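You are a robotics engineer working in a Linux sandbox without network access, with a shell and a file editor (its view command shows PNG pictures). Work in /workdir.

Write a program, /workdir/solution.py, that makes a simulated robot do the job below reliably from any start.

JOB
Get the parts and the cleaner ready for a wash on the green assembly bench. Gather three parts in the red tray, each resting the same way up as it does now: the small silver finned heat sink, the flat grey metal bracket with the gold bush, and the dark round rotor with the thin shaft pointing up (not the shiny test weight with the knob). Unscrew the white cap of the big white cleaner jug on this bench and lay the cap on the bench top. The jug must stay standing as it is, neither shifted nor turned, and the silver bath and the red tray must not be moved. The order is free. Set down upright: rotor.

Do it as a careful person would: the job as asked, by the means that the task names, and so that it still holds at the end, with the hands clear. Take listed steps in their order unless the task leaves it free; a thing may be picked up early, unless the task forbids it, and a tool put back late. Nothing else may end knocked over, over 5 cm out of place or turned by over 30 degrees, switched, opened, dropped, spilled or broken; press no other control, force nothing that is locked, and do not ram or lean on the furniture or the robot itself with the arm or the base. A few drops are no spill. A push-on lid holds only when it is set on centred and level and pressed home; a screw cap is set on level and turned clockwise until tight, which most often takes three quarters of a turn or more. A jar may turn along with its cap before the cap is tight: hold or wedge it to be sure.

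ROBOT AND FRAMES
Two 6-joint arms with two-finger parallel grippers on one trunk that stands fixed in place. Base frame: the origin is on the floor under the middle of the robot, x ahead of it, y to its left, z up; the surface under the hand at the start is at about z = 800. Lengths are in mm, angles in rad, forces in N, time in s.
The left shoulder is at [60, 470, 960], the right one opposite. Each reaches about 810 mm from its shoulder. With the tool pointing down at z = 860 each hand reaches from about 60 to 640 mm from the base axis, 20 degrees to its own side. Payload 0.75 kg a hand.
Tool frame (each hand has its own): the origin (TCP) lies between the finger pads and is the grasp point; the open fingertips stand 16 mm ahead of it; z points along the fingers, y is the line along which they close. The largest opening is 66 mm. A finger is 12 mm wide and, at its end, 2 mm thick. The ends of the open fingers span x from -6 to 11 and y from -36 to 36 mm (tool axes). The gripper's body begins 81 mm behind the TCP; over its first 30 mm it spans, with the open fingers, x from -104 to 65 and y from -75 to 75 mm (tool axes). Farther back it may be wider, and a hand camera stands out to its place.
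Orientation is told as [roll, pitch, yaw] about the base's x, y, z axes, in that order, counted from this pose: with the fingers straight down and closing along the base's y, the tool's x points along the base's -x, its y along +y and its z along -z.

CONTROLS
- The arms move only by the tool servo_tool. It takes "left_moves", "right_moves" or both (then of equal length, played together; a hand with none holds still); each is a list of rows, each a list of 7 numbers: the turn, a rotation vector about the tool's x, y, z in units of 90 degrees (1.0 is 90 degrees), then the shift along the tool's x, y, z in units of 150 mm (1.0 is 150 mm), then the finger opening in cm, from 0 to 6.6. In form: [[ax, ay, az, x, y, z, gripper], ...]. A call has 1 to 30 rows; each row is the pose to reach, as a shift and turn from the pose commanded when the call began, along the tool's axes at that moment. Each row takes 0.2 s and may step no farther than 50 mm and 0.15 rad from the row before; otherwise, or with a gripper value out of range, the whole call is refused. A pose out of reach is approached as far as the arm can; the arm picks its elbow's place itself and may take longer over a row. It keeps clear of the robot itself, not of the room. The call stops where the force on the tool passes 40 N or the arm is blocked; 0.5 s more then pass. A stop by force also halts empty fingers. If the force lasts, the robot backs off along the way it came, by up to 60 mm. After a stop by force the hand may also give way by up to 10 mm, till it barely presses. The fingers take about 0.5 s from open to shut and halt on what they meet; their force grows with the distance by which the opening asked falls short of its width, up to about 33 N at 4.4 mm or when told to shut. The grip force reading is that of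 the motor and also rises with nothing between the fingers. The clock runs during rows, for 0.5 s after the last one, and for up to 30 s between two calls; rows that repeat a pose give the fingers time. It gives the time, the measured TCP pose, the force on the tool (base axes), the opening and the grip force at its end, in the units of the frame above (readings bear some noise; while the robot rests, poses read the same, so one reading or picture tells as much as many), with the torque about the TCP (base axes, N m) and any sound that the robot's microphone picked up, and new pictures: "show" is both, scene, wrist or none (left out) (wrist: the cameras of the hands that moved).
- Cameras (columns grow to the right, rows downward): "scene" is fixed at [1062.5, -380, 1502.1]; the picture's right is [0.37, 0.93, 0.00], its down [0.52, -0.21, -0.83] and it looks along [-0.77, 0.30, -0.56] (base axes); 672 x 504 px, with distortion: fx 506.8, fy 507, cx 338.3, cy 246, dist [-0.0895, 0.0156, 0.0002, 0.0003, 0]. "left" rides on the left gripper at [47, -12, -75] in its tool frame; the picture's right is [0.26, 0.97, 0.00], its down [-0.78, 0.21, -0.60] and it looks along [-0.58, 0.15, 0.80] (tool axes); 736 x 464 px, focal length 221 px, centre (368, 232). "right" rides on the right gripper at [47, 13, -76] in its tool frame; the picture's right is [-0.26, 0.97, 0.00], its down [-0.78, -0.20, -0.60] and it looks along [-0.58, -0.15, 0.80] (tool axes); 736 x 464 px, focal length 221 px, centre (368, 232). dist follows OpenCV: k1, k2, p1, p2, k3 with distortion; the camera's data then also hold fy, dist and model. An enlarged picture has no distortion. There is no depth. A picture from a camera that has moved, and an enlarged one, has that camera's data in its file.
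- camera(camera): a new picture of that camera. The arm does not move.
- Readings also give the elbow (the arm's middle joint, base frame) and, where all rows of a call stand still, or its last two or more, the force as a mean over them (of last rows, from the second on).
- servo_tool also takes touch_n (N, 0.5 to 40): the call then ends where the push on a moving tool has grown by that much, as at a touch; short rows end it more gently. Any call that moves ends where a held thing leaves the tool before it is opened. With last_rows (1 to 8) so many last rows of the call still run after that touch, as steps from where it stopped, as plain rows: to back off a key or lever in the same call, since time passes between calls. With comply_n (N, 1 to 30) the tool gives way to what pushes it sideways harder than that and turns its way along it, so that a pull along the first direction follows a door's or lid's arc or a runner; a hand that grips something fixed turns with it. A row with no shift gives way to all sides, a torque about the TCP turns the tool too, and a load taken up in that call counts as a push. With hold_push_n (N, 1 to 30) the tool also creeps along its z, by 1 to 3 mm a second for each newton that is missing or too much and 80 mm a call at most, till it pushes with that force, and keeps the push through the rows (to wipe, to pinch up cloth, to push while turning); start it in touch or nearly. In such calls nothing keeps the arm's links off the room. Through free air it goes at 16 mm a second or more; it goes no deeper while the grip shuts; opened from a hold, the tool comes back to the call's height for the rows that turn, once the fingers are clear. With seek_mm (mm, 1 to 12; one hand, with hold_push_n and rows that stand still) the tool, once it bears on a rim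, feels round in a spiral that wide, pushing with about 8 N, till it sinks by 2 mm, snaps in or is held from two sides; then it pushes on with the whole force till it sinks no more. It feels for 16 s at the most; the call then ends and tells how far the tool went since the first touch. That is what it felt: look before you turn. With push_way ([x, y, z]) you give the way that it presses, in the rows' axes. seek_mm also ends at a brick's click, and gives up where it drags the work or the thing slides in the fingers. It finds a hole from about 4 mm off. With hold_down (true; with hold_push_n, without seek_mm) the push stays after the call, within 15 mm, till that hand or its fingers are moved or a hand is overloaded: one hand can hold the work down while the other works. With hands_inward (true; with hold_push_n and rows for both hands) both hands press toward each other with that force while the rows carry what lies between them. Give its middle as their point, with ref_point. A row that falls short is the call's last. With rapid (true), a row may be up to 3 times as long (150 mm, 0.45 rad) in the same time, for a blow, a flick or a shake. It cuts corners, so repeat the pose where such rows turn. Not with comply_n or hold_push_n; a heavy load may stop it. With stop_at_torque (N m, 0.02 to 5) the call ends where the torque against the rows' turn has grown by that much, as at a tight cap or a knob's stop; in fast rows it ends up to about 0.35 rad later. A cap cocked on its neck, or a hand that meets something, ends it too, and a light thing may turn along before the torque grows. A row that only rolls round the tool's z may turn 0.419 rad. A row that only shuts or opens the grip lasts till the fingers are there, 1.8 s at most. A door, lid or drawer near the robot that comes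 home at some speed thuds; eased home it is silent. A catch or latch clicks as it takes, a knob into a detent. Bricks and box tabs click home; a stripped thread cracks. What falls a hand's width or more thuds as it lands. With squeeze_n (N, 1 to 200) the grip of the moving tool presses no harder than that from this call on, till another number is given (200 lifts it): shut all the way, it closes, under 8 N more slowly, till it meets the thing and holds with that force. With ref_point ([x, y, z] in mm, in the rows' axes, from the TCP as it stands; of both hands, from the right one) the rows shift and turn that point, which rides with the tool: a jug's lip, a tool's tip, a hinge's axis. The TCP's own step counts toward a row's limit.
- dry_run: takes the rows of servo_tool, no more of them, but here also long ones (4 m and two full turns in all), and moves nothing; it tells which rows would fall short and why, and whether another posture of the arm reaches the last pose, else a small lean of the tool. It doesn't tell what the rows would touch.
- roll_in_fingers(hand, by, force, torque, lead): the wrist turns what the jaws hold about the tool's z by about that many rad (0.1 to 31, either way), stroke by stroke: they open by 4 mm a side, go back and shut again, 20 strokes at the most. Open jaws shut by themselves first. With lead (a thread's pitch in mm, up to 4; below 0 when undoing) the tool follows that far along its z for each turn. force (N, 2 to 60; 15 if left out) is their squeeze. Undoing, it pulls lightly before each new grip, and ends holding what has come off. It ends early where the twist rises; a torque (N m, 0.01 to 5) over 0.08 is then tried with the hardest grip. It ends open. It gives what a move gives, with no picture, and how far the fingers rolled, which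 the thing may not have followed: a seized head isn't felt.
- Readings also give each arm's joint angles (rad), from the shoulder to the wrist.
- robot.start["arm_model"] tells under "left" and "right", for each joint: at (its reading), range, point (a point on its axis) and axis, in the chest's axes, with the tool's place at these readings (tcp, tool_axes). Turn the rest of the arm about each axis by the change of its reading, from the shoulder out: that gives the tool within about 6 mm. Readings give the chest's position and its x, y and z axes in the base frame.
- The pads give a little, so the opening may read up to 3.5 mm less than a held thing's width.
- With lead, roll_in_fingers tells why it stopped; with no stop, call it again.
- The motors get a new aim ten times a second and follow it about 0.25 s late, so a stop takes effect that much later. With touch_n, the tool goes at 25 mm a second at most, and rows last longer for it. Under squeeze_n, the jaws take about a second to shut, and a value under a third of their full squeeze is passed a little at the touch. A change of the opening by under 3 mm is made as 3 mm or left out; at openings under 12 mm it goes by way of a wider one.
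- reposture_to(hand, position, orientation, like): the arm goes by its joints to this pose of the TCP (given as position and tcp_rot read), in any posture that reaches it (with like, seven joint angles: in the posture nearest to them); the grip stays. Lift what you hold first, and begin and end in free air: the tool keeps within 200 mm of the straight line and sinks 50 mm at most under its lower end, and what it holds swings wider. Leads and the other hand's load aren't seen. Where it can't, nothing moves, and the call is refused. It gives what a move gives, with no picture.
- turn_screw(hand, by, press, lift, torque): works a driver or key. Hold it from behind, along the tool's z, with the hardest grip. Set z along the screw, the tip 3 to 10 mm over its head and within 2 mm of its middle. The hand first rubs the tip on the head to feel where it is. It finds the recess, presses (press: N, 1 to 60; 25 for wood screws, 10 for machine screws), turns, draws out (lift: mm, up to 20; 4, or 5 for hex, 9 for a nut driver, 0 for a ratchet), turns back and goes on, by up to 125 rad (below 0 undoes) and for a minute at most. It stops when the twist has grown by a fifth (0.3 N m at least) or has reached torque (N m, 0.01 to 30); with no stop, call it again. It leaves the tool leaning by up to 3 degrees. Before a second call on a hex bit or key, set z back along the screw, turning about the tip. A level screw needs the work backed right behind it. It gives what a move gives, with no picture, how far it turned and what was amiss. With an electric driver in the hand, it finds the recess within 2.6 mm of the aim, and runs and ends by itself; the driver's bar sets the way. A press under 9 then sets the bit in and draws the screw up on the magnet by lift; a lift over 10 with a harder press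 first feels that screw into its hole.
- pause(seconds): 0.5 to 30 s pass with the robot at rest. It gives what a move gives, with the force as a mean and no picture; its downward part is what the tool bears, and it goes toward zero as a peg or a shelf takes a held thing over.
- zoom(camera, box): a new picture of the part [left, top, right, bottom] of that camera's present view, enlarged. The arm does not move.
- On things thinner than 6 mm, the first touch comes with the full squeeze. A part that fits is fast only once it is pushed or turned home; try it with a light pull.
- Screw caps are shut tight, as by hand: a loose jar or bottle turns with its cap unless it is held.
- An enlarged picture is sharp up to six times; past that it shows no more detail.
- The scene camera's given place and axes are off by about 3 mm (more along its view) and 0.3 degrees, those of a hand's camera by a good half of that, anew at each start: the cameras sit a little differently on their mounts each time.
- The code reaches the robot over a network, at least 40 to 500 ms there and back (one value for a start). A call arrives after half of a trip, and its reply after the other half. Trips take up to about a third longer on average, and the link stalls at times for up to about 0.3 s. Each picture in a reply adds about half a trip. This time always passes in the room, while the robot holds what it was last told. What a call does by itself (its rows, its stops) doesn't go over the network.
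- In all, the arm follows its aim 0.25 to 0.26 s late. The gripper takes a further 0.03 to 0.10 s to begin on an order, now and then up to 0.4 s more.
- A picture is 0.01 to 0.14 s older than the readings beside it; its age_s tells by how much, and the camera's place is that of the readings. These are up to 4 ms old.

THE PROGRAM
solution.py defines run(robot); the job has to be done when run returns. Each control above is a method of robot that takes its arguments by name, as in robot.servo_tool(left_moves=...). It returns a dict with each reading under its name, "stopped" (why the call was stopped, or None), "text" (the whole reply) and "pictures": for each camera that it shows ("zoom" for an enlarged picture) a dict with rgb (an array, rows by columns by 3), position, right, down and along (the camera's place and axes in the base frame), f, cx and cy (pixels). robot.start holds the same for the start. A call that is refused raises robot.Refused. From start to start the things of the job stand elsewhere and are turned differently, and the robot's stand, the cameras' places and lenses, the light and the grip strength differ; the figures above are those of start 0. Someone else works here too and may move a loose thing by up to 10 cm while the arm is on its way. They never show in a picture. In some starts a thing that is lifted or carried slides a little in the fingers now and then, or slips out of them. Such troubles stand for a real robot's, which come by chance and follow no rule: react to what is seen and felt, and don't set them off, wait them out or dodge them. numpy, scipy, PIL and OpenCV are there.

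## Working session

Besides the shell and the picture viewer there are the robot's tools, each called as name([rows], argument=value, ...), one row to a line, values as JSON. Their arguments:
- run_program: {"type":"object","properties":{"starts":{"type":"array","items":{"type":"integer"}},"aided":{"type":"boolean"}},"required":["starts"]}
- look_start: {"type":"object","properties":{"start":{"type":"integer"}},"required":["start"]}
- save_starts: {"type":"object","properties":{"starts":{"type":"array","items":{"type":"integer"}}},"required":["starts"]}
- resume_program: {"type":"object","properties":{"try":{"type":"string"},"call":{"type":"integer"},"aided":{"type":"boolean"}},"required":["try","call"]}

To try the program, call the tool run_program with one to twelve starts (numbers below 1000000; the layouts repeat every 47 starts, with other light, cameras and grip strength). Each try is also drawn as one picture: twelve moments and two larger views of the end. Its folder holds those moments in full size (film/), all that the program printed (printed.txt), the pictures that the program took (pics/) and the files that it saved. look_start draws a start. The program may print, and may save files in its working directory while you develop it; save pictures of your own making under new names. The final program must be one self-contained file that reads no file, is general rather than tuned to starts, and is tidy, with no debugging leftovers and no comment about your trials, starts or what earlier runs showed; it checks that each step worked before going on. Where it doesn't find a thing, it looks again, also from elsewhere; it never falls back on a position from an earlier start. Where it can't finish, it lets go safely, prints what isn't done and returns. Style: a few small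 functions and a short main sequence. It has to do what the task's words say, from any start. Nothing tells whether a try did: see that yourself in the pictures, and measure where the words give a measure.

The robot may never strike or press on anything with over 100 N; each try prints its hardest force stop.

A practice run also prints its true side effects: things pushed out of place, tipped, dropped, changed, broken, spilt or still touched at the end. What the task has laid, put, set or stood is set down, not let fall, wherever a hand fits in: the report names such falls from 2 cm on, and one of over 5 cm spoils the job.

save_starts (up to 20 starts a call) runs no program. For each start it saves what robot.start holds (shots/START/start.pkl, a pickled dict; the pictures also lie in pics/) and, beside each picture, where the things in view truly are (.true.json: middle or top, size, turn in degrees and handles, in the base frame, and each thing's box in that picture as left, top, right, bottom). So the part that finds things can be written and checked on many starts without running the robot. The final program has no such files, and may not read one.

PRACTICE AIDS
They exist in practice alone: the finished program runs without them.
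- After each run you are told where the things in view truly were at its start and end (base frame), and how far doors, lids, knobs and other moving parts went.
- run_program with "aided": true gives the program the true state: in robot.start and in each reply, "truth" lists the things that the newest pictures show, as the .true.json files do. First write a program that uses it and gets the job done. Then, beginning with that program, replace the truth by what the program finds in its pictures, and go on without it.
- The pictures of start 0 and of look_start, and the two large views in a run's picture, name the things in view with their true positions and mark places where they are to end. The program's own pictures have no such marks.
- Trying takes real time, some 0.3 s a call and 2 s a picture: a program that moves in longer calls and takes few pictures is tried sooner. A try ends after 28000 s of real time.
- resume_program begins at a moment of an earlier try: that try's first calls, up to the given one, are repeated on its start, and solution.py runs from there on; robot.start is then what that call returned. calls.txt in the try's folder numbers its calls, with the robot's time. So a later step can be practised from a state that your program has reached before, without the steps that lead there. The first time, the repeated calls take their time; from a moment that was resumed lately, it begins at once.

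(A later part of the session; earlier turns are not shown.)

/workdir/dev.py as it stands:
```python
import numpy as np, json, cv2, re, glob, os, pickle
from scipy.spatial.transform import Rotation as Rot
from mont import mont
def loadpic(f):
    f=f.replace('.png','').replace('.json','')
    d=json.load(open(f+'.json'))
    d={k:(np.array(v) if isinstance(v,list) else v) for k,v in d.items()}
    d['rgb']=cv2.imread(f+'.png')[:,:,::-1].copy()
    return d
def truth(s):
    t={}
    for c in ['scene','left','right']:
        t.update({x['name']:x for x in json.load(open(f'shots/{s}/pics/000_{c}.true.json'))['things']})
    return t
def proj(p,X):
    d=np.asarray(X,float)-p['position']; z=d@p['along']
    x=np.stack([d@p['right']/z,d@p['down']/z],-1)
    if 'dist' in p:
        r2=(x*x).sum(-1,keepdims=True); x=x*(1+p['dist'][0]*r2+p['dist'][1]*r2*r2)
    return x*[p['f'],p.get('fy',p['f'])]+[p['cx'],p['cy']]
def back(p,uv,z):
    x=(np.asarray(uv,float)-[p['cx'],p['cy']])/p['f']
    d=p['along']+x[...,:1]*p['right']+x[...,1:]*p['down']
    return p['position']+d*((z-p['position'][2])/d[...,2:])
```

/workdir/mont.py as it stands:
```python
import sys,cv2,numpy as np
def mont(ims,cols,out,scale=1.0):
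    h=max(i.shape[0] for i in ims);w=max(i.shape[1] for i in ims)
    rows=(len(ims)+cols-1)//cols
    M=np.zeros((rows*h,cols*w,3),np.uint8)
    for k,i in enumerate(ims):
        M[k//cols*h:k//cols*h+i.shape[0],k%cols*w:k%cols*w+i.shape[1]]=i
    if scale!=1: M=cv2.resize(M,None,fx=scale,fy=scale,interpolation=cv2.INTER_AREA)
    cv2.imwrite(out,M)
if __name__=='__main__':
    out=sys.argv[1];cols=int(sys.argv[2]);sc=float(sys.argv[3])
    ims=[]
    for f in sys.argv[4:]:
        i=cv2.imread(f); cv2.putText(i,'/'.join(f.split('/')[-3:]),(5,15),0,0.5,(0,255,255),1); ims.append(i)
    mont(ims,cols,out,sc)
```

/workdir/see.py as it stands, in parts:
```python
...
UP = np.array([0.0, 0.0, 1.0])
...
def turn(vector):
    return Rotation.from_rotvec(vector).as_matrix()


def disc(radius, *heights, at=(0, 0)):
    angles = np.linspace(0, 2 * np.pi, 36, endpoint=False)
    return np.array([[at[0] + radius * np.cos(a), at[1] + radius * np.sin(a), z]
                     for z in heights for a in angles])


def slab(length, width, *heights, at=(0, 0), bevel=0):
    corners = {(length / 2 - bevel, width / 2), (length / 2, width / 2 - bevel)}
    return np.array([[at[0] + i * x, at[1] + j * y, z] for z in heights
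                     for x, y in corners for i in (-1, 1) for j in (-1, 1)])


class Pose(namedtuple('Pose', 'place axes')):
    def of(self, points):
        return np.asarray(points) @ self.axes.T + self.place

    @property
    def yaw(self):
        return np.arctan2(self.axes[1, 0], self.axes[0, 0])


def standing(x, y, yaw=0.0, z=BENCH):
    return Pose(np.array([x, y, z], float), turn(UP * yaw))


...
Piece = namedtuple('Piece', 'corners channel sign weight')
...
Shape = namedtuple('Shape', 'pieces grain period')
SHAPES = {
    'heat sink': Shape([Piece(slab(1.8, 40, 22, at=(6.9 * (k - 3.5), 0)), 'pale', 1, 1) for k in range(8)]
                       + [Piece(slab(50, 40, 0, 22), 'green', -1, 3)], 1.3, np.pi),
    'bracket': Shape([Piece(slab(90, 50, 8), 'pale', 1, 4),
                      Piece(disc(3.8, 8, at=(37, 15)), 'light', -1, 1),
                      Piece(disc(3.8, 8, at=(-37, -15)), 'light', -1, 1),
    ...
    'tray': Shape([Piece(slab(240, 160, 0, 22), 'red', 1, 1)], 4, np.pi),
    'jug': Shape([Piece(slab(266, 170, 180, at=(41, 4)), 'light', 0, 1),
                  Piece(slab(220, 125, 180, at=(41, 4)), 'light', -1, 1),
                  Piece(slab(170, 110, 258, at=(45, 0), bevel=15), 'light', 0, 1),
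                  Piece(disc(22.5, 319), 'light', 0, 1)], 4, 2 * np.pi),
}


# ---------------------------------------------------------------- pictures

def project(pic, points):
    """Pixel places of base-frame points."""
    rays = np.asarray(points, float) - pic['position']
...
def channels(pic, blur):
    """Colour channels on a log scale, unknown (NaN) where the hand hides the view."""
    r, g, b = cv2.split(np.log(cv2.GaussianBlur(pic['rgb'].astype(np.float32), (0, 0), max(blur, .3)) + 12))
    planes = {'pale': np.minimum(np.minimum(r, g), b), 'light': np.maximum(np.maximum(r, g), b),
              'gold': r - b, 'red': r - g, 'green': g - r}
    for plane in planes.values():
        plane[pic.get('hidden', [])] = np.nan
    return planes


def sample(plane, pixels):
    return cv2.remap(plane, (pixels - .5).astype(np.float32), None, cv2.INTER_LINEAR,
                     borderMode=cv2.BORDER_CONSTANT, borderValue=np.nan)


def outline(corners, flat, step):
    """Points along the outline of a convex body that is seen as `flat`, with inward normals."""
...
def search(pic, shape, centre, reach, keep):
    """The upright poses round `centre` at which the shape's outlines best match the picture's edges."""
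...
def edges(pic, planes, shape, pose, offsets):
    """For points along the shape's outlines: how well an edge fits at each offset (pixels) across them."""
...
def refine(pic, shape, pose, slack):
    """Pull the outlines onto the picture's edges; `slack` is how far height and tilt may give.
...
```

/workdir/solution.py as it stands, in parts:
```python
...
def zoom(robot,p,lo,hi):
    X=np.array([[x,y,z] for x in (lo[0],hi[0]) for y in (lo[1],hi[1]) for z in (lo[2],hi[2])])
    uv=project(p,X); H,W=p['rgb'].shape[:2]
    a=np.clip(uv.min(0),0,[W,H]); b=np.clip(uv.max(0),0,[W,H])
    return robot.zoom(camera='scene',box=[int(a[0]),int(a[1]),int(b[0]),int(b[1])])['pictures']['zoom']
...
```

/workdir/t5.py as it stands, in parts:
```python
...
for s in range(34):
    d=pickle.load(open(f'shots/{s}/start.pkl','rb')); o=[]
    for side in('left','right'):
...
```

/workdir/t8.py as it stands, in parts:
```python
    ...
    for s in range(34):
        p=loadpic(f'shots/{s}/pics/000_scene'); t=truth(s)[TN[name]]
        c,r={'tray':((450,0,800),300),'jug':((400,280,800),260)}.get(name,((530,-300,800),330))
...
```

```bash
cd /workdir; python - <<'E'
s=open('see.py').read()
s=s.replace("""[Piece(slab(50, 40, 0, 22), 'green', -1, 3)]""","""[Piece(slab(50, 40, 0, 22), 'colour', -1, 3)]""")
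s=s.replace("""    planes = {'pale': np.minimum(np.minimum(r, g), b), 'light': np.maximum(np.maximum(r, g), b),
              'gold': r - b, 'red': r - g, 'green': g - r}
""","""    pale, light = np.minimum(np.minimum(r, g), b), np.maximum(np.maximum(r, g), b)
    planes = {'pale': pale, 'light': light, 'colour': light - pale, 'gold': r - b, 'red': r - g}
""")
s=s.replace("""    'jug': Shape([Piece(slab(266, 170, 180, at=(41, 4)), 'light', 0, 1),
                  Piece(slab(220, 125, 180, at=(41, 4)), 'light', -1, 1),
                  Piece(slab(170, 110, 258, at=(45, 0), bevel=15), 'light', 0, 1),
                  Piece(disc(22.5, 319), 'light', 0, 1)], 4, 2 * np.pi),
""","""    'jug': Shape([Piece(slab(266, 170, 180, at=(41, 4)), 'pale', 1, 1),
                  Piece(slab(220, 125, 180, at=(41, 4)), 'pale', -1, 1),
                  Piece(slab(170, 110, 258, at=(45, 0), bevel=15), 'pale', 1, 1),
                  Piece(disc(22.5, 297, 319), 'pale', 0, 1)], 3.5, 2 * np.pi),
""")
s=s.replace("""    @property
    def yaw(self):""","""    def then(self, other):
        return Pose(self.of(other.place), self.axes @ other.axes)

    def shifted(self, shift):
        return Pose(self.place + shift, self.axes)

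    @property
    def yaw(self):""")
open('see.py','w').write(s)
E
python t8.py 'jug' & python t8.py 'heat sink'; wait; python - <<'E'
from dev import *
T=truth(3)
for n in ['cleaner jug','cleaner jug cap','ultrasonic bath','tray','magnet rotor','heat sink','bracket']: print(T[n])
print([k for k in T])
s=pickle.load(open('shots/3/start.pkl','rb')); print(s.keys()); print({k:type(v) for k,v in s['pictures']['scene'].items()})
E
```

```text
jug 1.12 s 0:0.49/0.50 d3 y0 k0 | 1:0.51/0.42 d3 y-1 k0 | 2:0.49/0.51 d3 y-0 k0 | 3:0.51/0.48 d6 y-1 k0 | 4:0.59/0.56 d2 y1 k0 | 5:0.57/0.40 d8 y-1 k0 | 6:0.63/0.54 d4 y0 k0 | 7:0.57/0.45 d0 y0 k0 | 8:0.53/0.38 d8 y-1 k0 | 9:0.58/0.53 d8 y0 k0 | 10:0.48/0.36 d6 y1 k0 | 11:0.52/0.52 d7 y0 k0 | 12:0.53/0.53 d6 y0 k0 | 13:0.59/0.49 d4 y1 k0 | 14:0.59/0.38 d8 y-1 k0 | 15:0.63/0.36 d4 y-0 k0 | 16:0.63/0.41 d3 y-0 k0 | 17:0.60/0.43 d2 y-1 k0 | 18:0.55/0.51 d7 y0 k0 | 19:0.49/0.48 d9 y-1 k0 | 20:0.58/0.53 d2 y-0 k0 | 21:0.57/0.37 d1 y-1 k0 | 22:0.58/0.38 d3 y-1 k0 | 23:0.49/0.52 d10 y-0 k0 | 24:0.57/0.36 d7 y-0 k0 | 25:0.47/0.33 d6 y1 k0 | 26:0.53/0.39 d2 y-2 k0 | 27:0.55/0.55 d8 y0 k0 | 28:0.60/0.43 d7 y0 k0 | 29:0.52/0.53 d8 y-1 k0 | 30:0.56/0.52 d2 y-0 k0 | 31:0.59/0.50 d7 y1 k0 | 32:0.48/0.40 d7 y0 k0 | 33:0.55/0.36 d5 y-1 k0
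heat sink 1.6 s 0:0.81/0.41 d3 y-0 k0 | 1:0.41/0.36 d1 y-4 k0 | 2:0.79/0.40 d3 y0 k0 | 3:0.81/0.34 d3 y0 k0 | 4:0.76/0.40 d4 y0 k0 | 5:0.60/0.43 d7 y-1 k0 | 6:0.72/0.37 d6 y0 k0 | 7:0.85/0.43 d1 y-2 k0 | 8:0.47/0.34 d12 y2 k0 | 9:0.86/0.64 d7 y0 k0 | 10:0.70/0.55 d8 y2 k0 | 11:0.83/0.53 d8 y1 k0 | 12:0.74/0.60 d7 y0 k0 | 13:0.77/0.58 d7 y3 k0 | 14:0.30/0.33 d13 y-2 k1 | 15:0.67/0.45 d8 y-0 k0 | 16:0.60/0.48 d15 y0 k0 | 17:0.64/0.41 d8 y-3 k0 | 18:0.85/0.51 d3 y1 k0 | 19:0.81/0.65 d4 y0 k0 | 20:0.82/0.00 d1 y-0 k0 | 21:0.71/0.36 d3 y5 k0 | 22:0.48/0.35 d3 y1 k0 | 23:0.62/0.48 d2 y1 k1 | 24:0.67/0.47 d3 y1 k0 | 25:0.61/0.39 d6 y4 k0 | 26:0.76/0.59 d4 y-0 k0 | 27:0.76/0.33 d9 y2 k0 | 28:0.62/0.29 d4 y-2 k0 | 29:0.74/0.32 d4 y-1 k0 | 30:0.67/0.42 d1 y2 k0 | 31:0.85/0.36 d3 y1 k0 | 32:0.86/0.38 d5 y1 k0 | 33:0.38/0.39 d6 y-1 k1
{'name': 'cleaner jug', 'centre': [449.0, 261.0, 997.0], 'size': [170.0, 110.0, 273.0], 'yaw': 0.0, 'tilt': 0, 'foot_top_z': [860.0, 1133.0]}
{'name': 'cleaner jug cap', 'centre': [404.0, 261.0, 1108.0], 'size': [45.0, 44.0, 22.0], 'yaw': 0.0, 'tilt': 0, 'foot_top_z': [1097.0, 1119.0]}
{'name': 'ultrasonic bath', 'centre': [445.0, 265.0, 890.0], 'size': [270.0, 176.0, 180.0], 'yaw': 0.0, 'tilt': 0, 'foot_top_z': [800.0, 980.0]}
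{'name': 'tray', 'centre': [478.0, 27.0, 811.0], 'size': [240.0, 160.0, 22.0], 'yaw': 180.0, 'tilt': 0, 'foot_top_z': [800.0, 822.0], 'box': [601, 56, 736, 171]}
{'name': 'magnet rotor', 'centre': [615.0, -116.0, 825.0], 'size': [37.0, 37.0, 50.0], 'yaw': 161.0, 'tilt': 0, 'foot_top_z': [800.0, 850.0]}
{'name': 'heat sink', 'centre': [401.0, -349.0, 811.0], 'size': [50.0, 40.0, 22.0], 'yaw': -156.0, 'tilt': 0, 'foot_top_z': [800.0, 822.0], 'box': [432, 129, 466, 162]}
{'name': 'bracket', 'centre': [559.0, -241.0, 811.0], 'size': [90.0, 50.0, 22.0], 'yaw': -22.0, 'tilt': 0, 'foot_top_z': [800.0, 822.0]}
['heat sink', 'tray', 'bracket', 'magnet rotor', 'cleaner jug', 'assembly bench top', 'cleaner jug cap', 'ultrasonic bath']
dict_keys(['stopped', 'text', 'time_s', 'left_position', 'left_tcp_rot', 'left_force', 'left_wrist_torque', 'left_finger_gap', 'left_grasp_force', 'left_joint angles', 'left_elbow', 'right_position', 'right_tcp_rot', 'right_force', 'right_wrist_torque', 'right_finger_gap', 'right_grasp_force', 'right_joint angles', 'right_elbow', 'chest position', 'chest axes', 'pictures', 'arm_model'])
{'position': <class 'numpy.ndarray'>, 'right': <class 'numpy.ndarray'>, 'down': <class 'numpy.ndarray'>, 'along': <class 'numpy.ndarray'>, 'f': <class 'float'>, 'cx': <class 'float'>, 'cy': <class 'float'>, 'fy': <class 'float'>, 'dist': <class 'numpy.ndarray'>, 'model': <class 'str'>, 'age_s': <class 'float'>, 'rgb': <class 'numpy.ndarray'>}
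```

```bash
cd /workdir; cat > t9.py <<'E'
from dev import *; from see import *; from t8 import draw
g=dict(bl=266,bw=170,bx=41,by=4,il=220,iw=125,ix=41,iy=4,sz=258,sb=15,tl=135,tw=60,tz=282,tb=6)
def mk(g):
    at=(45,0)
    return [Piece(slab(g['bl'],g['bw'],180,at=(g['bx'],g['by'])),'pale',0,1),Piece(slab(g['il'],g['iw'],180,at=(g['ix'],g['iy'])),'pale',-1,1),
     Piece(slab(170,110,g['sz'],at=at,bevel=g['sb']),'pale',0,1),Piece(slab(g['tl'],g['tw'],g['tz'],at=at,bevel=g['tb']),'pale',0,1),Piece(disc(22.5,297,319),'pale',0,1)]
own={'b':0,'i':1,'s':2,'t':3}
D=[]
for s in range(34):
    p=loadpic(f'shots/{s}/pics/000_scene'); t=truth(s)['cleaner jug cap']['centre']
    q=search(p,Shape(mk(g),2,0),np.array([*t[:2],800.]),14,1)[0]
    D.append([p,channels(p,.3),q])
for it in range(3):
    for d in D: d[2],sc=refine(d[0],Shape(mk(g),1.5,6.28),d[2],.004)
    for k in g:
        best=[]
        for dv in ([-6,-4,-2,0,2,4,6] if it<1 else [-2,-1,0,1,2]):
            h=dict(g); h[k]+=dv; sh=Shape([mk(h)[own[k[0]]]],1,1)
            best.append((np.mean([np.nanmean(list(edges(p,pl,sh,q,np.array([-.3,.3])))[3]) for p,pl,q in D]),h[k]))
        g[k]=max(best)[1]
    print(g)
for i,pc in enumerate(mk(g)):
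    for ch in ['pale','light','colour']:
        print(i,ch,[round(np.mean([np.nanmean(list(edges(p,pl,Shape([pc._replace(channel=ch,sign=sg)],1,1),q,np.array([0.])))[3]) for p,pl,q in D]),2) for sg in (1,0)],end=' ')
    print()
ims=[]
for s in [0,1,5,9,26,32]:
    p,_,q=D[s]; u=project(p,q.of([40,0,230])); k=3
    M=np.array([[k,0,300-k*u[0]],[0,k,300-k*u[1]]]); im=cv2.warpAffine(p['rgb'][:,:,::-1],M+[[0,0,k/2-.5],[0,0,k/2-.5]],(600,600),flags=cv2.INTER_CUBIC)
    for pc in mk(g):
        P,N=outline(pc.corners,project(p,q.of(pc.corners)),2)
        for v in project(p,q.of(P)): cv2.circle(im,tuple(int(a) for a in M@[*v,1]),1,(255,0,255),-1)
    ims.append(im)
mont(ims,3,'v/a.png')
E
python t9.py
```

```text
{'bl': 272, 'bw': 176, 'bx': 43, 'by': 2, 'il': 216, 'iw': 123, 'ix': 41, 'iy': 2, 'sz': 258, 'sb': 19, 'tl': 135, 'tw': 54, 'tz': 284, 'tb': 0}
{'bl': 271, 'bw': 178, 'bx': 43, 'by': 2, 'il': 215, 'iw': 123, 'ix': 42, 'iy': 2, 'sz': 259, 'sb': 19, 'tl': 137, 'tw': 54, 'tz': 284, 'tb': 0}
{'bl': 271, 'bw': 178, 'bx': 43, 'by': 2, 'il': 214, 'iw': 122, 'ix': 42, 'iy': 2, 'sz': 259, 'sb': 19, 'tl': 137, 'tw': 53, 'tz': 284, 'tb': 0}
0 pale [np.float32(0.61), np.float32(0.7)] 0 light [np.float32(0.53), np.float32(0.65)] 0 colour [np.float32(-0.39), np.float32(0.44)] 
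1 pale [np.float32(-0.54), np.float32(0.61)] 1 light [np.float32(-0.53), np.float32(0.6)] 1 colour [np.float32(0.23), np.float32(0.27)] 
2 pale [np.float32(0.51), np.float32(0.65)] 2 light [np.float32(0.5), np.float32(0.62)] 2 colour [np.float32(-0.16), np.float32(0.24)] 
3 pale [np.float32(-0.11), np.float32(0.4)] 3 light [np.float32(-0.1), np.float32(0.37)] 3 colour [np.float32(0.01), np.float32(0.15)] 
4 pale [np.float32(0.57), np.float32(0.75)] 4 light [np.float32(0.55), np.float32(0.73)] 4 colour [np.float32(-0.18), np.float32(0.27)] 
```

View /workdir/v/a.png

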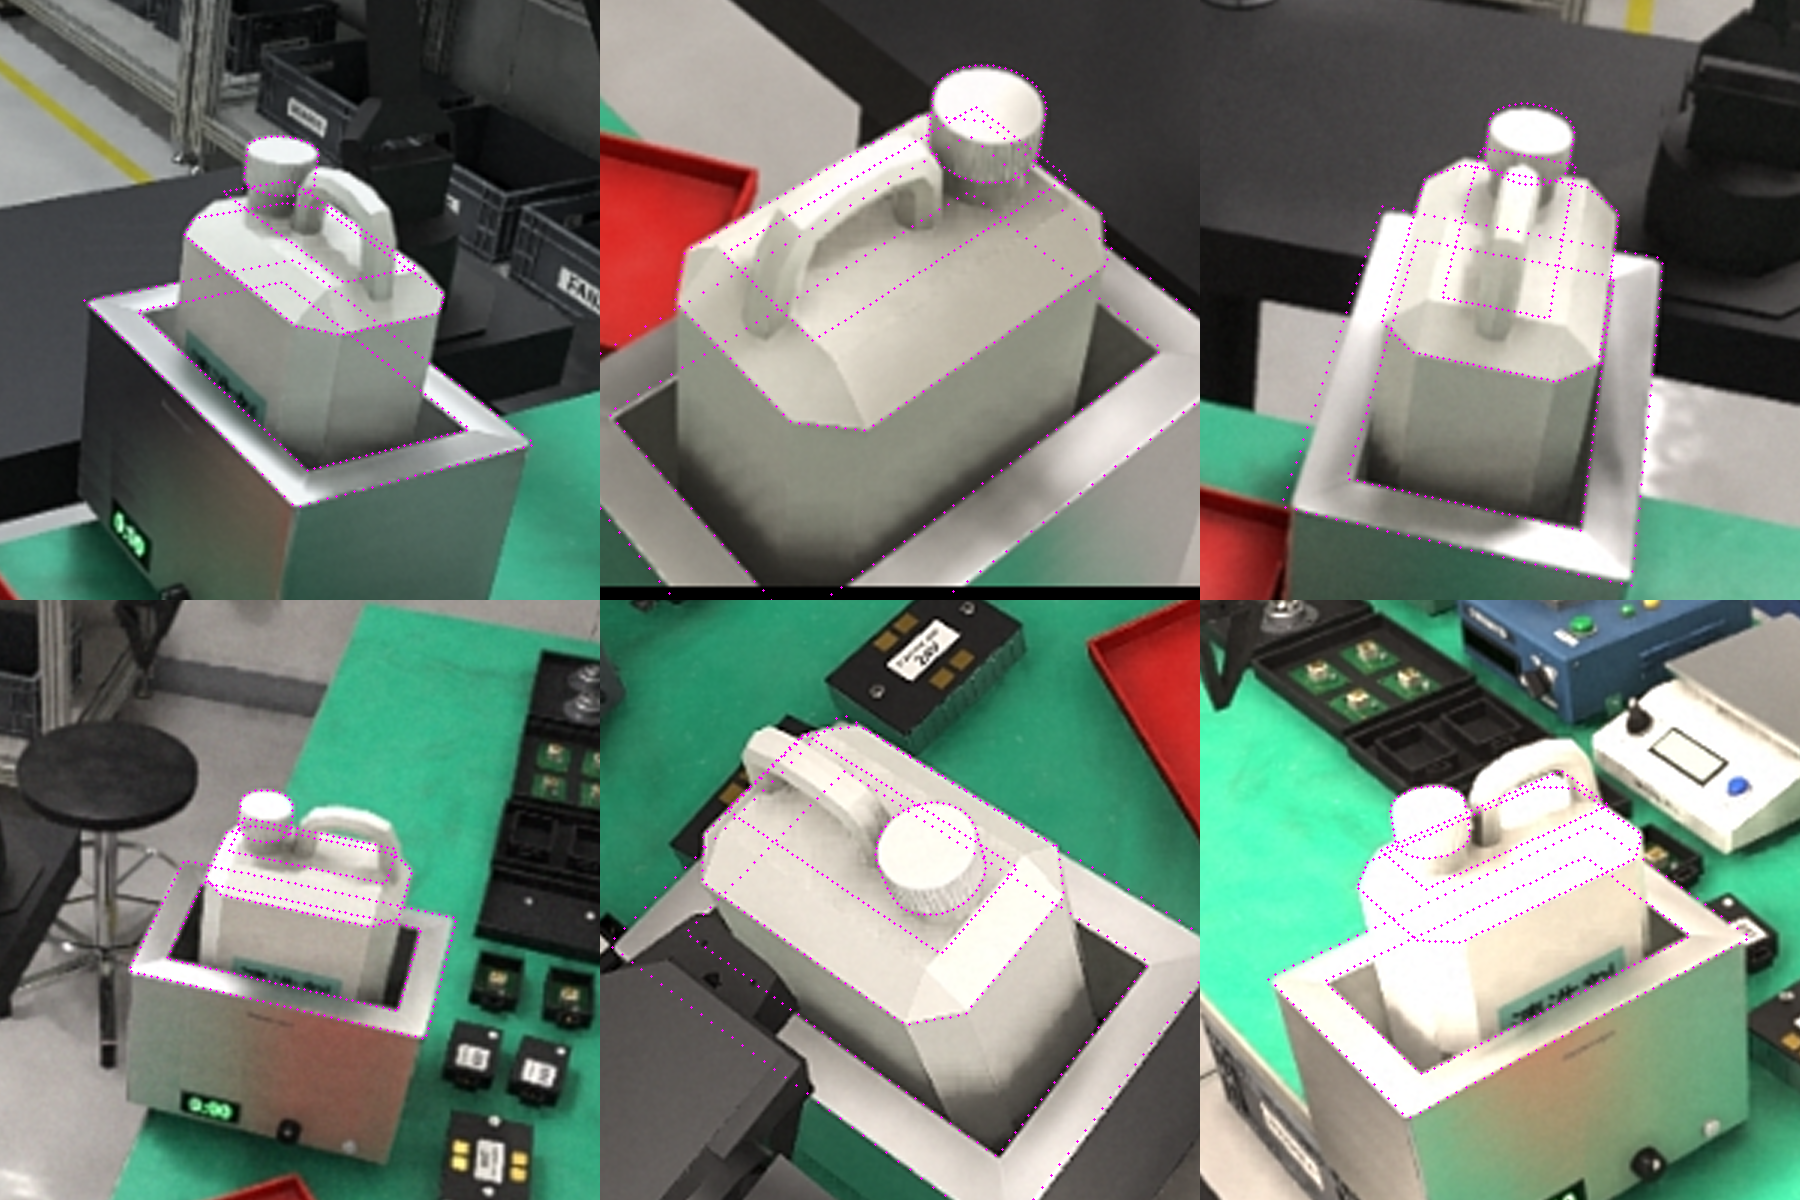

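```bash
cd /workdir; python - <<'E'
s=open('see.py').read()
a=s.index("    'jug': Shape("); b=s.index("}\n\n\n# ---------------------------------------------------------------- pictures")
s=s[:a]+"""    'bath': Shape([Piece(slab(270, 176, 180, at=(42, 3)), 'pale', 1, 2),
                   Piece(slab(215, 122, 180, at=(42, 3)), 'pale', -1, 2),
                   Piece(slab(170, 110, 259, at=(45, 0), bevel=19), 'pale', 1, 2),
                   Piece(disc(22.5, 297, 319), 'pale', 1, 3)], 3.5, 2 * np.pi),
    'jug': Shape([Piece(slab(170, 110, 259, at=(45, 0), bevel=19), 'pale', 0, 1),
                  Piece(disc(22, 319), 'pale', 0, 1)], 2, 2 * np.pi),
    'cap': Shape([Piece(disc(22, 22), 'pale', 0, 2), Piece(disc(22.5, 0, 21), 'pale', 0, 1)], 1.5, 0),
"""+s[b:]
open('see.py','w').write(s)
s=open('t8.py').read().replace("'jug':","'bath':"); open('t8.py','w').write(s)
E
python t8.py bath
cat > act.py <<'E'


def swung(pic, pivot, swing):
    """The picture as if its camera had been turned about `pivot`."""
    axes = turn(swing)
    return {**pic, 'position': pivot + axes @ (pic['position'] - pivot),
            **{key: axes @ pic[key] for key in ('right', 'down', 'along')}}


def enlarge(robot, name, camera, centre, reach, height):
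    """An enlarged picture of the space within `reach` of `centre`, or None if that is out of view."""
    pixels = project(camera, disc(reach, 0, height) + centre)
    size = camera['rgb'].shape[1::-1]
    box = np.clip([pixels.min(0), pixels.max(0)], 0, size).astype(int)
    if (box[1] - box[0]).min() < 20:
        return None
    return robot.zoom(camera=name, box=box.ravel().tolist())['pictures']['zoom']


# ---------------------------------------------------------------- arms

class Trouble(Exception):
    """A step did not work out."""


def tool_axes(heading, lean):
    """Fingers down, leaning out towards `heading` and closing across it."""
    return turn(UP * heading) @ turn([0, -lean, 0]) * [-1, 1, -1]


def hand_points(gap):
    """Points on the fingers and on the gripper's body, in the tool frame."""
    finger = [(x, gap / 2 + y, z) for xs, ys, z in [((-6, 11), (0, 3), 16), ((-9, 12), (0, 18), 0),
                                                    ((-12, 14), (0, 42), -20), ((-22, 22), (0, 45), -55)]
              for x in xs for y in ys]
    body = [(x, y, -81) for x, y in [(65, 0), (65, 30), (25, 75), (-40, 75), (-104, 45), (-104, 0)]]
    half = np.array(finger + body, float)
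    return np.vstack([half, half * [1, -1, 1]])


class Arm:
    """One arm. It trails its commands, so each move starts from where the tool is measured to be."""

    def __init__(self, robot, side):
        self.robot, self.side = robot, side
        self.shoulder = robot.start['chest position'] + np.array([60, 470 if side == 'left' else -470, 0])
        self.opening = OPEN
        self.tilt = np.zeros(3)
        self.read(robot.start)
        self.aim = self.reading.axes
        self.home = self.reading
        self.lens = robot.start['pictures'][side]

    def read(self, reply):
        axes = Rotation.from_euler('xyz', reply[self.side + '_tcp_rot']).as_matrix() * [-1, 1, -1]
        self.reading = Pose(np.array(reply[self.side + '_position'], float), axes)
        self.gap = reply[self.side + '_finger_gap']

    def bearing(self, place):
        return np.arctan2(place[..., 1] - self.shoulder[1], place[..., 0] - self.shoulder[0])

    @property
    def swing(self):
        """The hand's unread tilt, as last seen; it goes round with the shoulder."""
        return turn(UP * self.bearing(self.reading.place)) @ self.tilt

    @property
    def pose(self):
        return Pose(self.reading.place, turn(self.swing) @ self.reading.axes)

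    def play(self, shift, spin, shares):
        """Shift and turn (base axes) row by row; tells why the arm stopped, if it did."""
        way = np.append(spin @ self.aim / (np.pi / 2), shift @ self.aim / 150)
        rows = [[*(way * share).tolist(), self.opening / 10] for share in shares]
        reply = self.robot.servo_tool(**{self.side + '_moves': rows})
        self.read(reply)
        reset = reply['stopped'] or 'the measured one' in reply['text']
        self.aim = self.reading.axes if reset else turn(spin) @ self.aim
        return reply['stopped']

    def move(self, target, step=45):
        """One smooth move towards the target, at most `step` mm a row."""
        shift = target.place - self.pose.place
        spin = Rotation.from_matrix(target.axes @ self.pose.axes.T).as_rotvec()
        rows = int(np.pi / 2 * max(np.linalg.norm(shift) / step, np.linalg.norm(spin) / .14)) + 1
        shares = (1 - np.cos(np.linspace(0, np.pi, rows + 1)[1:])) / 2
        done = 0
        for part in np.array_split(shares, (rows + 29) // 30):
            stopped = self.play(shift * (part[-1] - done), spin * (part[-1] - done), (part - done) / (part[-1] - done))
            if stopped:
                raise Trouble(stopped)
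            done = part[-1]

    def reach(self, target, within=8, step=45):
        """Move until the tool is measured at the target; returns what is still missing."""
        for _ in range(6):
            self.move(target, step)
            miss = np.linalg.norm(target.place - self.pose.place)
            if miss < within:
                break
        return miss

    def grip(self, opening):
        self.opening = opening
        self.play(np.zeros(3), np.zeros(3), [1])
        return self.gap

    def look(self, centre, reach, height):
        """An enlarged picture from the hand's camera, with the fingers marked as hiding the view."""
        moved = self.reading.axes @ self.home.axes.T
        camera = swung(self.lens, self.home.place, Rotation.from_matrix(moved).as_rotvec())
        camera['position'] = camera['position'] + self.reading.place - self.home.place
        tcp = self.reading.place
        pic = enlarge(self.robot, self.side, swung(camera, tcp, self.swing), centre, reach, height)
        if pic is None:
            return None
        hidden = np.zeros(pic['rgb'].shape[:2], np.uint8)
        for side in (1, -1):
            finger = self.reading.of((FINGER + [0, self.gap / 2, 0]) * [1, side, 1])
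            cv2.fillConvexPoly(hidden, cv2.convexHull(project(pic, finger).astype(np.int32)), 1)
        return {**swung(pic, tcp, self.swing), 'hidden': hidden > 0}

    def inspect(self, name, guess, reach=45):
        """Where a thing near `guess` stands as seen from the hand, or None; also learns the hand's tilt."""
        shape, tcp = SHAPES[name], self.reading.place
        corners = np.vstack([piece.corners for piece in shape.pieces])
        size, (low, high) = np.hypot(*corners[:, :2].T).max(), np.percentile(corners[:, 2], [0, 100])
        pic = self.look(guess.place + UP * low, size + reach / 2, high - low)
        if pic is None:
            return None
        best, swing = 0, None
        for trial in .06 * np.array([[0, 0, 0], [1, 0, 0], [-1, 0, 0], [0, 1, 0], [0, -1, 0]]):
            view = swung(pic, tcp, trial)
            for start in search(view, shape, guess.place, reach, 2):
                pose, score = refine(view, shape, start, .07)
                upright = turn(np.cross(pose.axes[:, 2], UP))
                if score > best and pose.axes[2, 2] > .98:
                    best, swing = score, np.cross(pose.axes[:, 2], UP) + trial
                    seen = Pose(tcp + upright @ (pose.place - tcp), upright @ pose.axes)
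            if best > .85:
                break
        self.last = best, pic
        if best < SEEN:
            return None
        self.tilt = self.tilt + turn(-UP * self.bearing(tcp)) @ swing
        return seen


# ---------------------------------------------------------------- planning

def grip_pose(name, angle, lean):
    """The tool's pose in the frame of the thing that it holds."""
    axes = tool_axes(angle, lean)
    x, y, _ = -axes @ [2.5, 0, 8]
    return Pose(np.array([x, y, GRIPS[name].tips + 16 * np.cos(lean) + 11 * np.sin(lean)]), axes)


def box_of(name):
    corners = np.vstack([piece.corners for piece in SHAPES[name].pieces])
    return corners.min(0), corners.max(0)


def obstacles(things, but):
    """Boxes (pose, low corner, high corner) that the hand has to keep out of."""
    boxes = []
    for name, pose in things.items():
        low, high = box_of(name)
        if name == 'tray':
            boxes += [(pose, *np.sort([high * [x, y, 0] - 4 * np.array([x, y, 0]) + [(abs(x) - 1) * high[0], (abs(y) - 1) * high[1], 0],
                                       high * [x or 1, y or 1, 1]], 0))
                      for x, y in [(1, 0), (-1, 0), (0, 1), (0, -1)]]
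        elif name != but:
            margin = 25 * (name == 'bath')
            boxes.append((pose, low * [1, 1, 0] - margin, high + margin))
    return boxes


def crowding(points, boxes):
    """How far each set of points comes within 14 mm of the boxes."""
    total = 0
    for pose, low, high in boxes:
        local = (points - pose.place) @ pose.axes
        outside = np.maximum(low - local, local - high)
        distance = np.linalg.norm(outside.clip(0), axis=-1) + np.minimum(outside[..., :2].max(-1), 0) * (outside[..., 2] < 0)
        total = total + ((14 - distance.min(-1)).clip(0) / 7) ** 2
    return total


def strain(arm, places, axes):
    """How awkward these tool poses are for the arm: stretched, near its wrist's dead point or twisted."""
    total = 0
    for lift in (0, CARRY):
        wrist = places + UP * lift - 200 * axes[..., 2]
        bearing, length = arm.bearing(wrist), np.linalg.norm(wrist - arm.shoulder, axis=-1)
        pitch = np.arcsin((wrist - arm.shoulder)[..., 2] / length) - np.arccos(np.minimum(length / 606, 1))
        forearm = np.stack([np.cos(pitch) * np.cos(bearing), np.cos(pitch) * np.sin(bearing), np.sin(pitch)], -1)
        across = np.stack([-np.sin(bearing), np.cos(bearing), 0 * bearing], -1)
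        bend = (np.cross(forearm, axes[..., 2]) * across).sum(-1)
        twist = 1 - (axes[..., 1] * across).sum(-1)
        total = (total + ((length - 575).clip(0) / 12) ** 2 + ((.4 - bend).clip(0) / .15) ** 2
                 + .3 * twist + 8 * (twist - .9).clip(0))
    return total


def effort(arm, name, spots, grip, boxes, placing):
    """The cost of taking or setting down a thing at each of these spots with this grip."""
    places = spots.place + spots.axes @ grip.place
    axes = spots.axes @ grip.axes
    points = grip.of(hand_points(GRIPS[name].width + (12 if placing else 24)))
    if placing:
        low, high = box_of(name)
        points = np.vstack([points, [[x, y, 10] for x in np.linspace(low[0], high[0], 5) for y in np.linspace(low[1], high[1], 3)]])
    return strain(arm, places, axes) + crowding(points @ spots.axes.swapaxes(-1, -2) + spots.place[..., None, :], boxes)


def best_spot(arm, name, grip, places, boxes):
    """The cost and pose of the easiest way to stand the thing at one of these places."""
    axes = np.array([turn(UP * yaw) for yaw in np.arange(24) * np.pi / 12]) @ places.axes
    spots = Pose(np.repeat(places.place, len(axes), 0), np.tile(axes, (len(places.place), 1, 1)))
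    costs = effort(arm, name, spots, grip, boxes, True) - .004 * np.linalg.norm(spots.place - places.place.mean(0), axis=1)
    k = costs.argmin()
    return costs[k], Pose(spots.place[k], spots.axes[k])


def tray_places(tray):
    return Pose(tray.of([[x, y, FLOOR] for x in range(-80, 81, 10) for y in range(-40, 41, 10)]), tray.axes)


def clutter(pic, part, grip):
    """How much there is, other than bare bench, where the fingers would come down."""
    lane = [[x, side * y, 12] for x in (-14, 0, 14) for y in range(36, 70, 4) for side in (1, -1)]
    planes = channels(pic, 1)
    pixels = project(pic, part.of(np.array(lane) @ turn(UP * grip.yaw).T))[None]
    pale, red = (sample(planes[key], pixels) for key in ('pale', 'red'))
    return np.mean(6 * (pale > np.nanmedian(planes['pale']) + .5) * (red > -.15) + 1.5 * (red > -.15))


def best_grip(arm, name, things, pic, places):
    """The grip that suits both where the thing is and where it is to go; it leans no more than needed."""
    boxes, choices = obstacles(things, name), []
    mess = {angle: clutter(pic, things[name], grip_pose(name, angle, 0)) + cost for angle, cost in GRIPS[name].angles}
    for lean in np.arange(0, .8, .11):
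        cost, angle = min((effort(arm, name, things[name], grip_pose(name, angle, lean), boxes, False) + extra, angle)
                          for angle, extra in mess.items())
        grip = grip_pose(name, angle, lean)
        choices.append((cost + 3 * lean + best_spot(arm, name, grip, places, boxes)[0], lean, grip))
    return min(choices)
E
cat > const.py <<'E'
OPEN = 66.0
FLOOR = 5.0
CARRY = 60.0
SEEN = .6
FINGER = np.array([(x, y, z) for xs, ys, z in [((-7, 12), (-1.5, 6), 17), ((-15, 17), (-1.5, 46), -19),
                                               ((-70, 17), (-1.5, 100), -50)] for x in xs for y in ys])
Grip = namedtuple('Grip', 'width tips angles')
GRIPS = {
    'heat sink': Grip(40, 4, [(0, 0), (np.pi, 0), (np.pi / 2, 1), (-np.pi / 2, 1)]),
    'bracket': Grip(36, 11, [(a + b, abs(a)) for a in np.linspace(-.75, .75, 7) for b in (0, np.pi)]),
    'rotor': Grip(37, 4, [(a, 0) for a in np.arange(24) * np.pi / 12]),
    'cap': Grip(45, 4, [(a, 0) for a in np.arange(24) * np.pi / 12]),
}
E
cat > t10.py <<'E'
from dev import *
import time,sys
exec(open('see.py').read()+open('const.py').read()+open('act.py').read())
TN={'heat sink':'heat sink','bracket':'bracket','rotor':'magnet rotor','tray':'tray','bath':'cleaner jug cap'}
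class R: pass
ims=[]
for s in range(34):
    r=R(); r.start=pickle.load(open(f'shots/{s}/start.pkl','rb')); arm=Arm(r,'right'); T=truth(s)
    th={n:standing(*T[m]['centre'][:2],np.radians(T[m]['yaw'])) for n,m in TN.items()}
    im=np.full((400,400,3),255,np.uint8); px=lambda P:np.c_[(300-P[:,1])/2,(900-P[:,0])/2].astype(np.int32)
    def box(pose,lo,hi,c): cv2.polylines(im,[px(pose.of([[lo[0],lo[1],0],[hi[0],lo[1],0],[hi[0],hi[1],0],[lo[0],hi[1],0]]))],True,c,1)
    for b in obstacles(th,None): box(*b,(0,0,0))
    o=[];t0=time.time()
    for k,n in enumerate(['heat sink','bracket','rotor']):
        c,lean,g=best_grip(arm,n,th,r.start['pictures']['scene'],tray_places(th['tray']))
        c2,sp=best_spot(arm,n,g,tray_places(th['tray']),obstacles(th,n))
        col=[(255,0,0),(0,160,0),(0,0,255)][k]
        for p in (th[n],sp):
            t=p.then(g); a=px(t.of([[0,-33,8],[0,33,8],[0,0,0],[65,0,-81]])); cv2.line(im,a[0],a[1],col,2); cv2.line(im,a[2],a[3],col,1)
        box(sp,*box_of(n),col); th[n]=sp
        o.append(f'{lean:.2f} {c-c2-3*lean:4.1f} {c2:4.1f}')
    print(s,' | '.join(o),round(time.time()-t0,1)); cv2.putText(im,str(s),(5,15),0,.5,(0,0,0)); ims.append(im[50:380])
mont(ims[:20],5,'v/a.png')
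E
python t10.py
```

```text
bath 0.62 s 0:0.61/0.53 d2 y0 k1 | 1:0.58/0.32 d1 y-0 k0 | 2:0.63/0.46 d4 y-1 k0 | 3:0.63/0.48 d4 y-1 k0 | 4:0.69/0.52 d2 y-0 k0 | 5:0.56/0.32 d7 y-0 k0 | 6:0.69/0.56 d4 y-0 k0 | 7:0.63/0.42 d2 y0 k0 | 8:0.63/0.42 d6 y-1 k0 | 9:0.59/0.54 d8 y-0 k0 | 10:0.63/0.40 d5 y-0 k0 | 11:0.60/0.53 d8 y-0 k0 | 12:0.59/0.49 d6 y-0 k0 | 13:0.66/0.45 d4 y0 k0 | 14:0.58/0.33 d9 y0 k0 | 15:0.59/0.30 d5 y-0 k0 | 16:0.64/0.37 d6 y-0 k0 | 17:0.55/0.40 d2 y-0 k0 | 18:0.59/0.44 d8 y0 k0 | 19:0.54/0.49 d8 y-1 k0 | 20:0.66/0.55 d3 y-0 k0 | 21:0.68/0.36 d1 y0 k0 | 22:0.53/0.33 d4 y-0 k0 | 23:0.62/0.51 d9 y-0 k0 | 24:0.67/0.33 d7 y0 k0 | 25:0.55/0.33 d5 y-0 k0 | 26:0.64/0.38 d1 y-0 k0 | 27:0.60/0.56 d8 y0 k1 | 28:0.55/0.38 d5 y0 k0 | 29:0.57/0.48 d7 y-1 k0 | 30:0.64/0.49 d2 y-0 k0 | 31:0.65/0.52 d7 y0 k0 | 32:0.60/0.44 d8 y0 k0 | 33:0.59/0.33 d3 y-0 k0
0 0.00  0.1 -0.3 | 0.00  0.4 -0.2 | 0.00  0.0  0.1 3.5
1 0.11  0.5 -0.0 | 0.44  0.1 -0.2 | 0.66  0.8 -0.2 3.7
2 0.22  0.0 -0.2 | 0.55  0.3 -0.1 | 0.66  0.5 -0.0 3.6
3 0.22  0.0 -0.2 | 0.55  0.3 -0.2 | 0.44  0.5  0.2 3.6
4 0.11  1.0 -0.2 | 0.44  0.7 -0.2 | 0.44  0.0 -0.2 3.8
5 0.44  0.1 -0.1 | 0.66  2.0  2.1 | 0.77  0.0  2.2 3.4
6 0.00  0.3 -0.3 | 0.00  0.1 -0.2 | 0.00  0.0  0.1 3.7
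7 0.22  0.4 -0.3 | 0.55  0.3  0.1 | 0.66  0.8  2.4 3.5
8 0.00  0.2 -0.3 | 0.00  1.2 -0.2 | 0.00  0.0  0.3 5.3
9 0.11  1.0 -0.3 | 0.55  0.5 -0.1 | 0.77  4.5  5.8 5.5
10 0.00  1.1 -0.3 | 0.00  0.0 -0.0 | 0.66  0.0 -0.3 5.5
11 0.00  0.0 -0.3 | 0.33  0.6 -0.1 | 0.22  0.2 -0.0 5.5
12 0.00  0.3 -0.2 | 0.00  0.9 -0.2 | 0.33  0.0 -0.3 5.6
13 0.00  0.3 -0.3 | 0.11  0.7 -0.2 | 0.22  0.4  0.1 5.6
14 0.00  3.8 -0.3 | 0.00  0.1 -0.2 | 0.33  0.0 -0.0 5.5
15 0.00  0.4 -0.3 | 0.00  0.0 -0.1 | 0.44  0.8 -0.0 5.5
16 0.00  3.5 -0.0 | 0.44  0.4 -0.1 | 0.77  4.7  1.2 5.1
17 0.00  3.4 -0.3 | 0.11  0.0  0.2 | 0.00  0.1  0.8 5.4
18 0.11  1.0 -0.1 | 0.44  0.7 -0.1 | 0.77  0.1  0.5 5.6
19 0.00  0.5 -0.3 | 0.11  0.0 -0.1 | 0.33  0.0  0.1 5.6
20 0.00  1.4 -0.3 | 0.22  0.4 -0.1 | 0.11  0.3 -0.0 5.7
21 0.00  1.3 -0.3 | 0.22  1.1 -0.3 | 0.77  1.3  0.3 5.4
22 0.00  0.3 -0.2 | 0.00  0.1 -0.1 | 0.33  0.0 -0.0 5.5
23 0.00  0.0 -0.3 | 0.00  0.3 -0.2 | 0.00  0.0 -0.1 5.6
24 0.00  1.1 -0.3 | 0.22  0.1 -0.0 | 0.22  0.1  0.2 5.4
25 0.00  1.5 -0.3 | 0.11  3.0  0.0 | 0.66  0.0 -0.3 5.5
26 0.00  0.3 -0.2 | 0.00  0.5 -0.2 | 0.22  0.8 -0.3 5.5
27 0.11  0.0 -0.2 | 0.44  0.3  0.0 | 0.55  1.0  0.7 5.1
28 0.00  3.3 -0.3 | 0.00  0.4 -0.1 | 0.33  0.5  0.3 5.2
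29 0.55  2.4 -0.2 | 0.77  0.3  2.8 | 0.77  0.2  1.9 5.2
30 0.00  3.8 -0.3 | 0.33  0.1 -0.1 | 0.33  0.0  0.5 5.1
31 0.33  0.3 -0.3 | 0.66  0.7 -0.1 | 0.55  0.4  0.2 5.5
32 0.00  0.4 -0.3 | 0.33  0.6 -0.2 | 0.55  1.4 -0.1 5.2
33 0.00  1.0 -0.3 | 0.11  0.8 -0.2 | 0.11  0.0 -0.3 4.3
```

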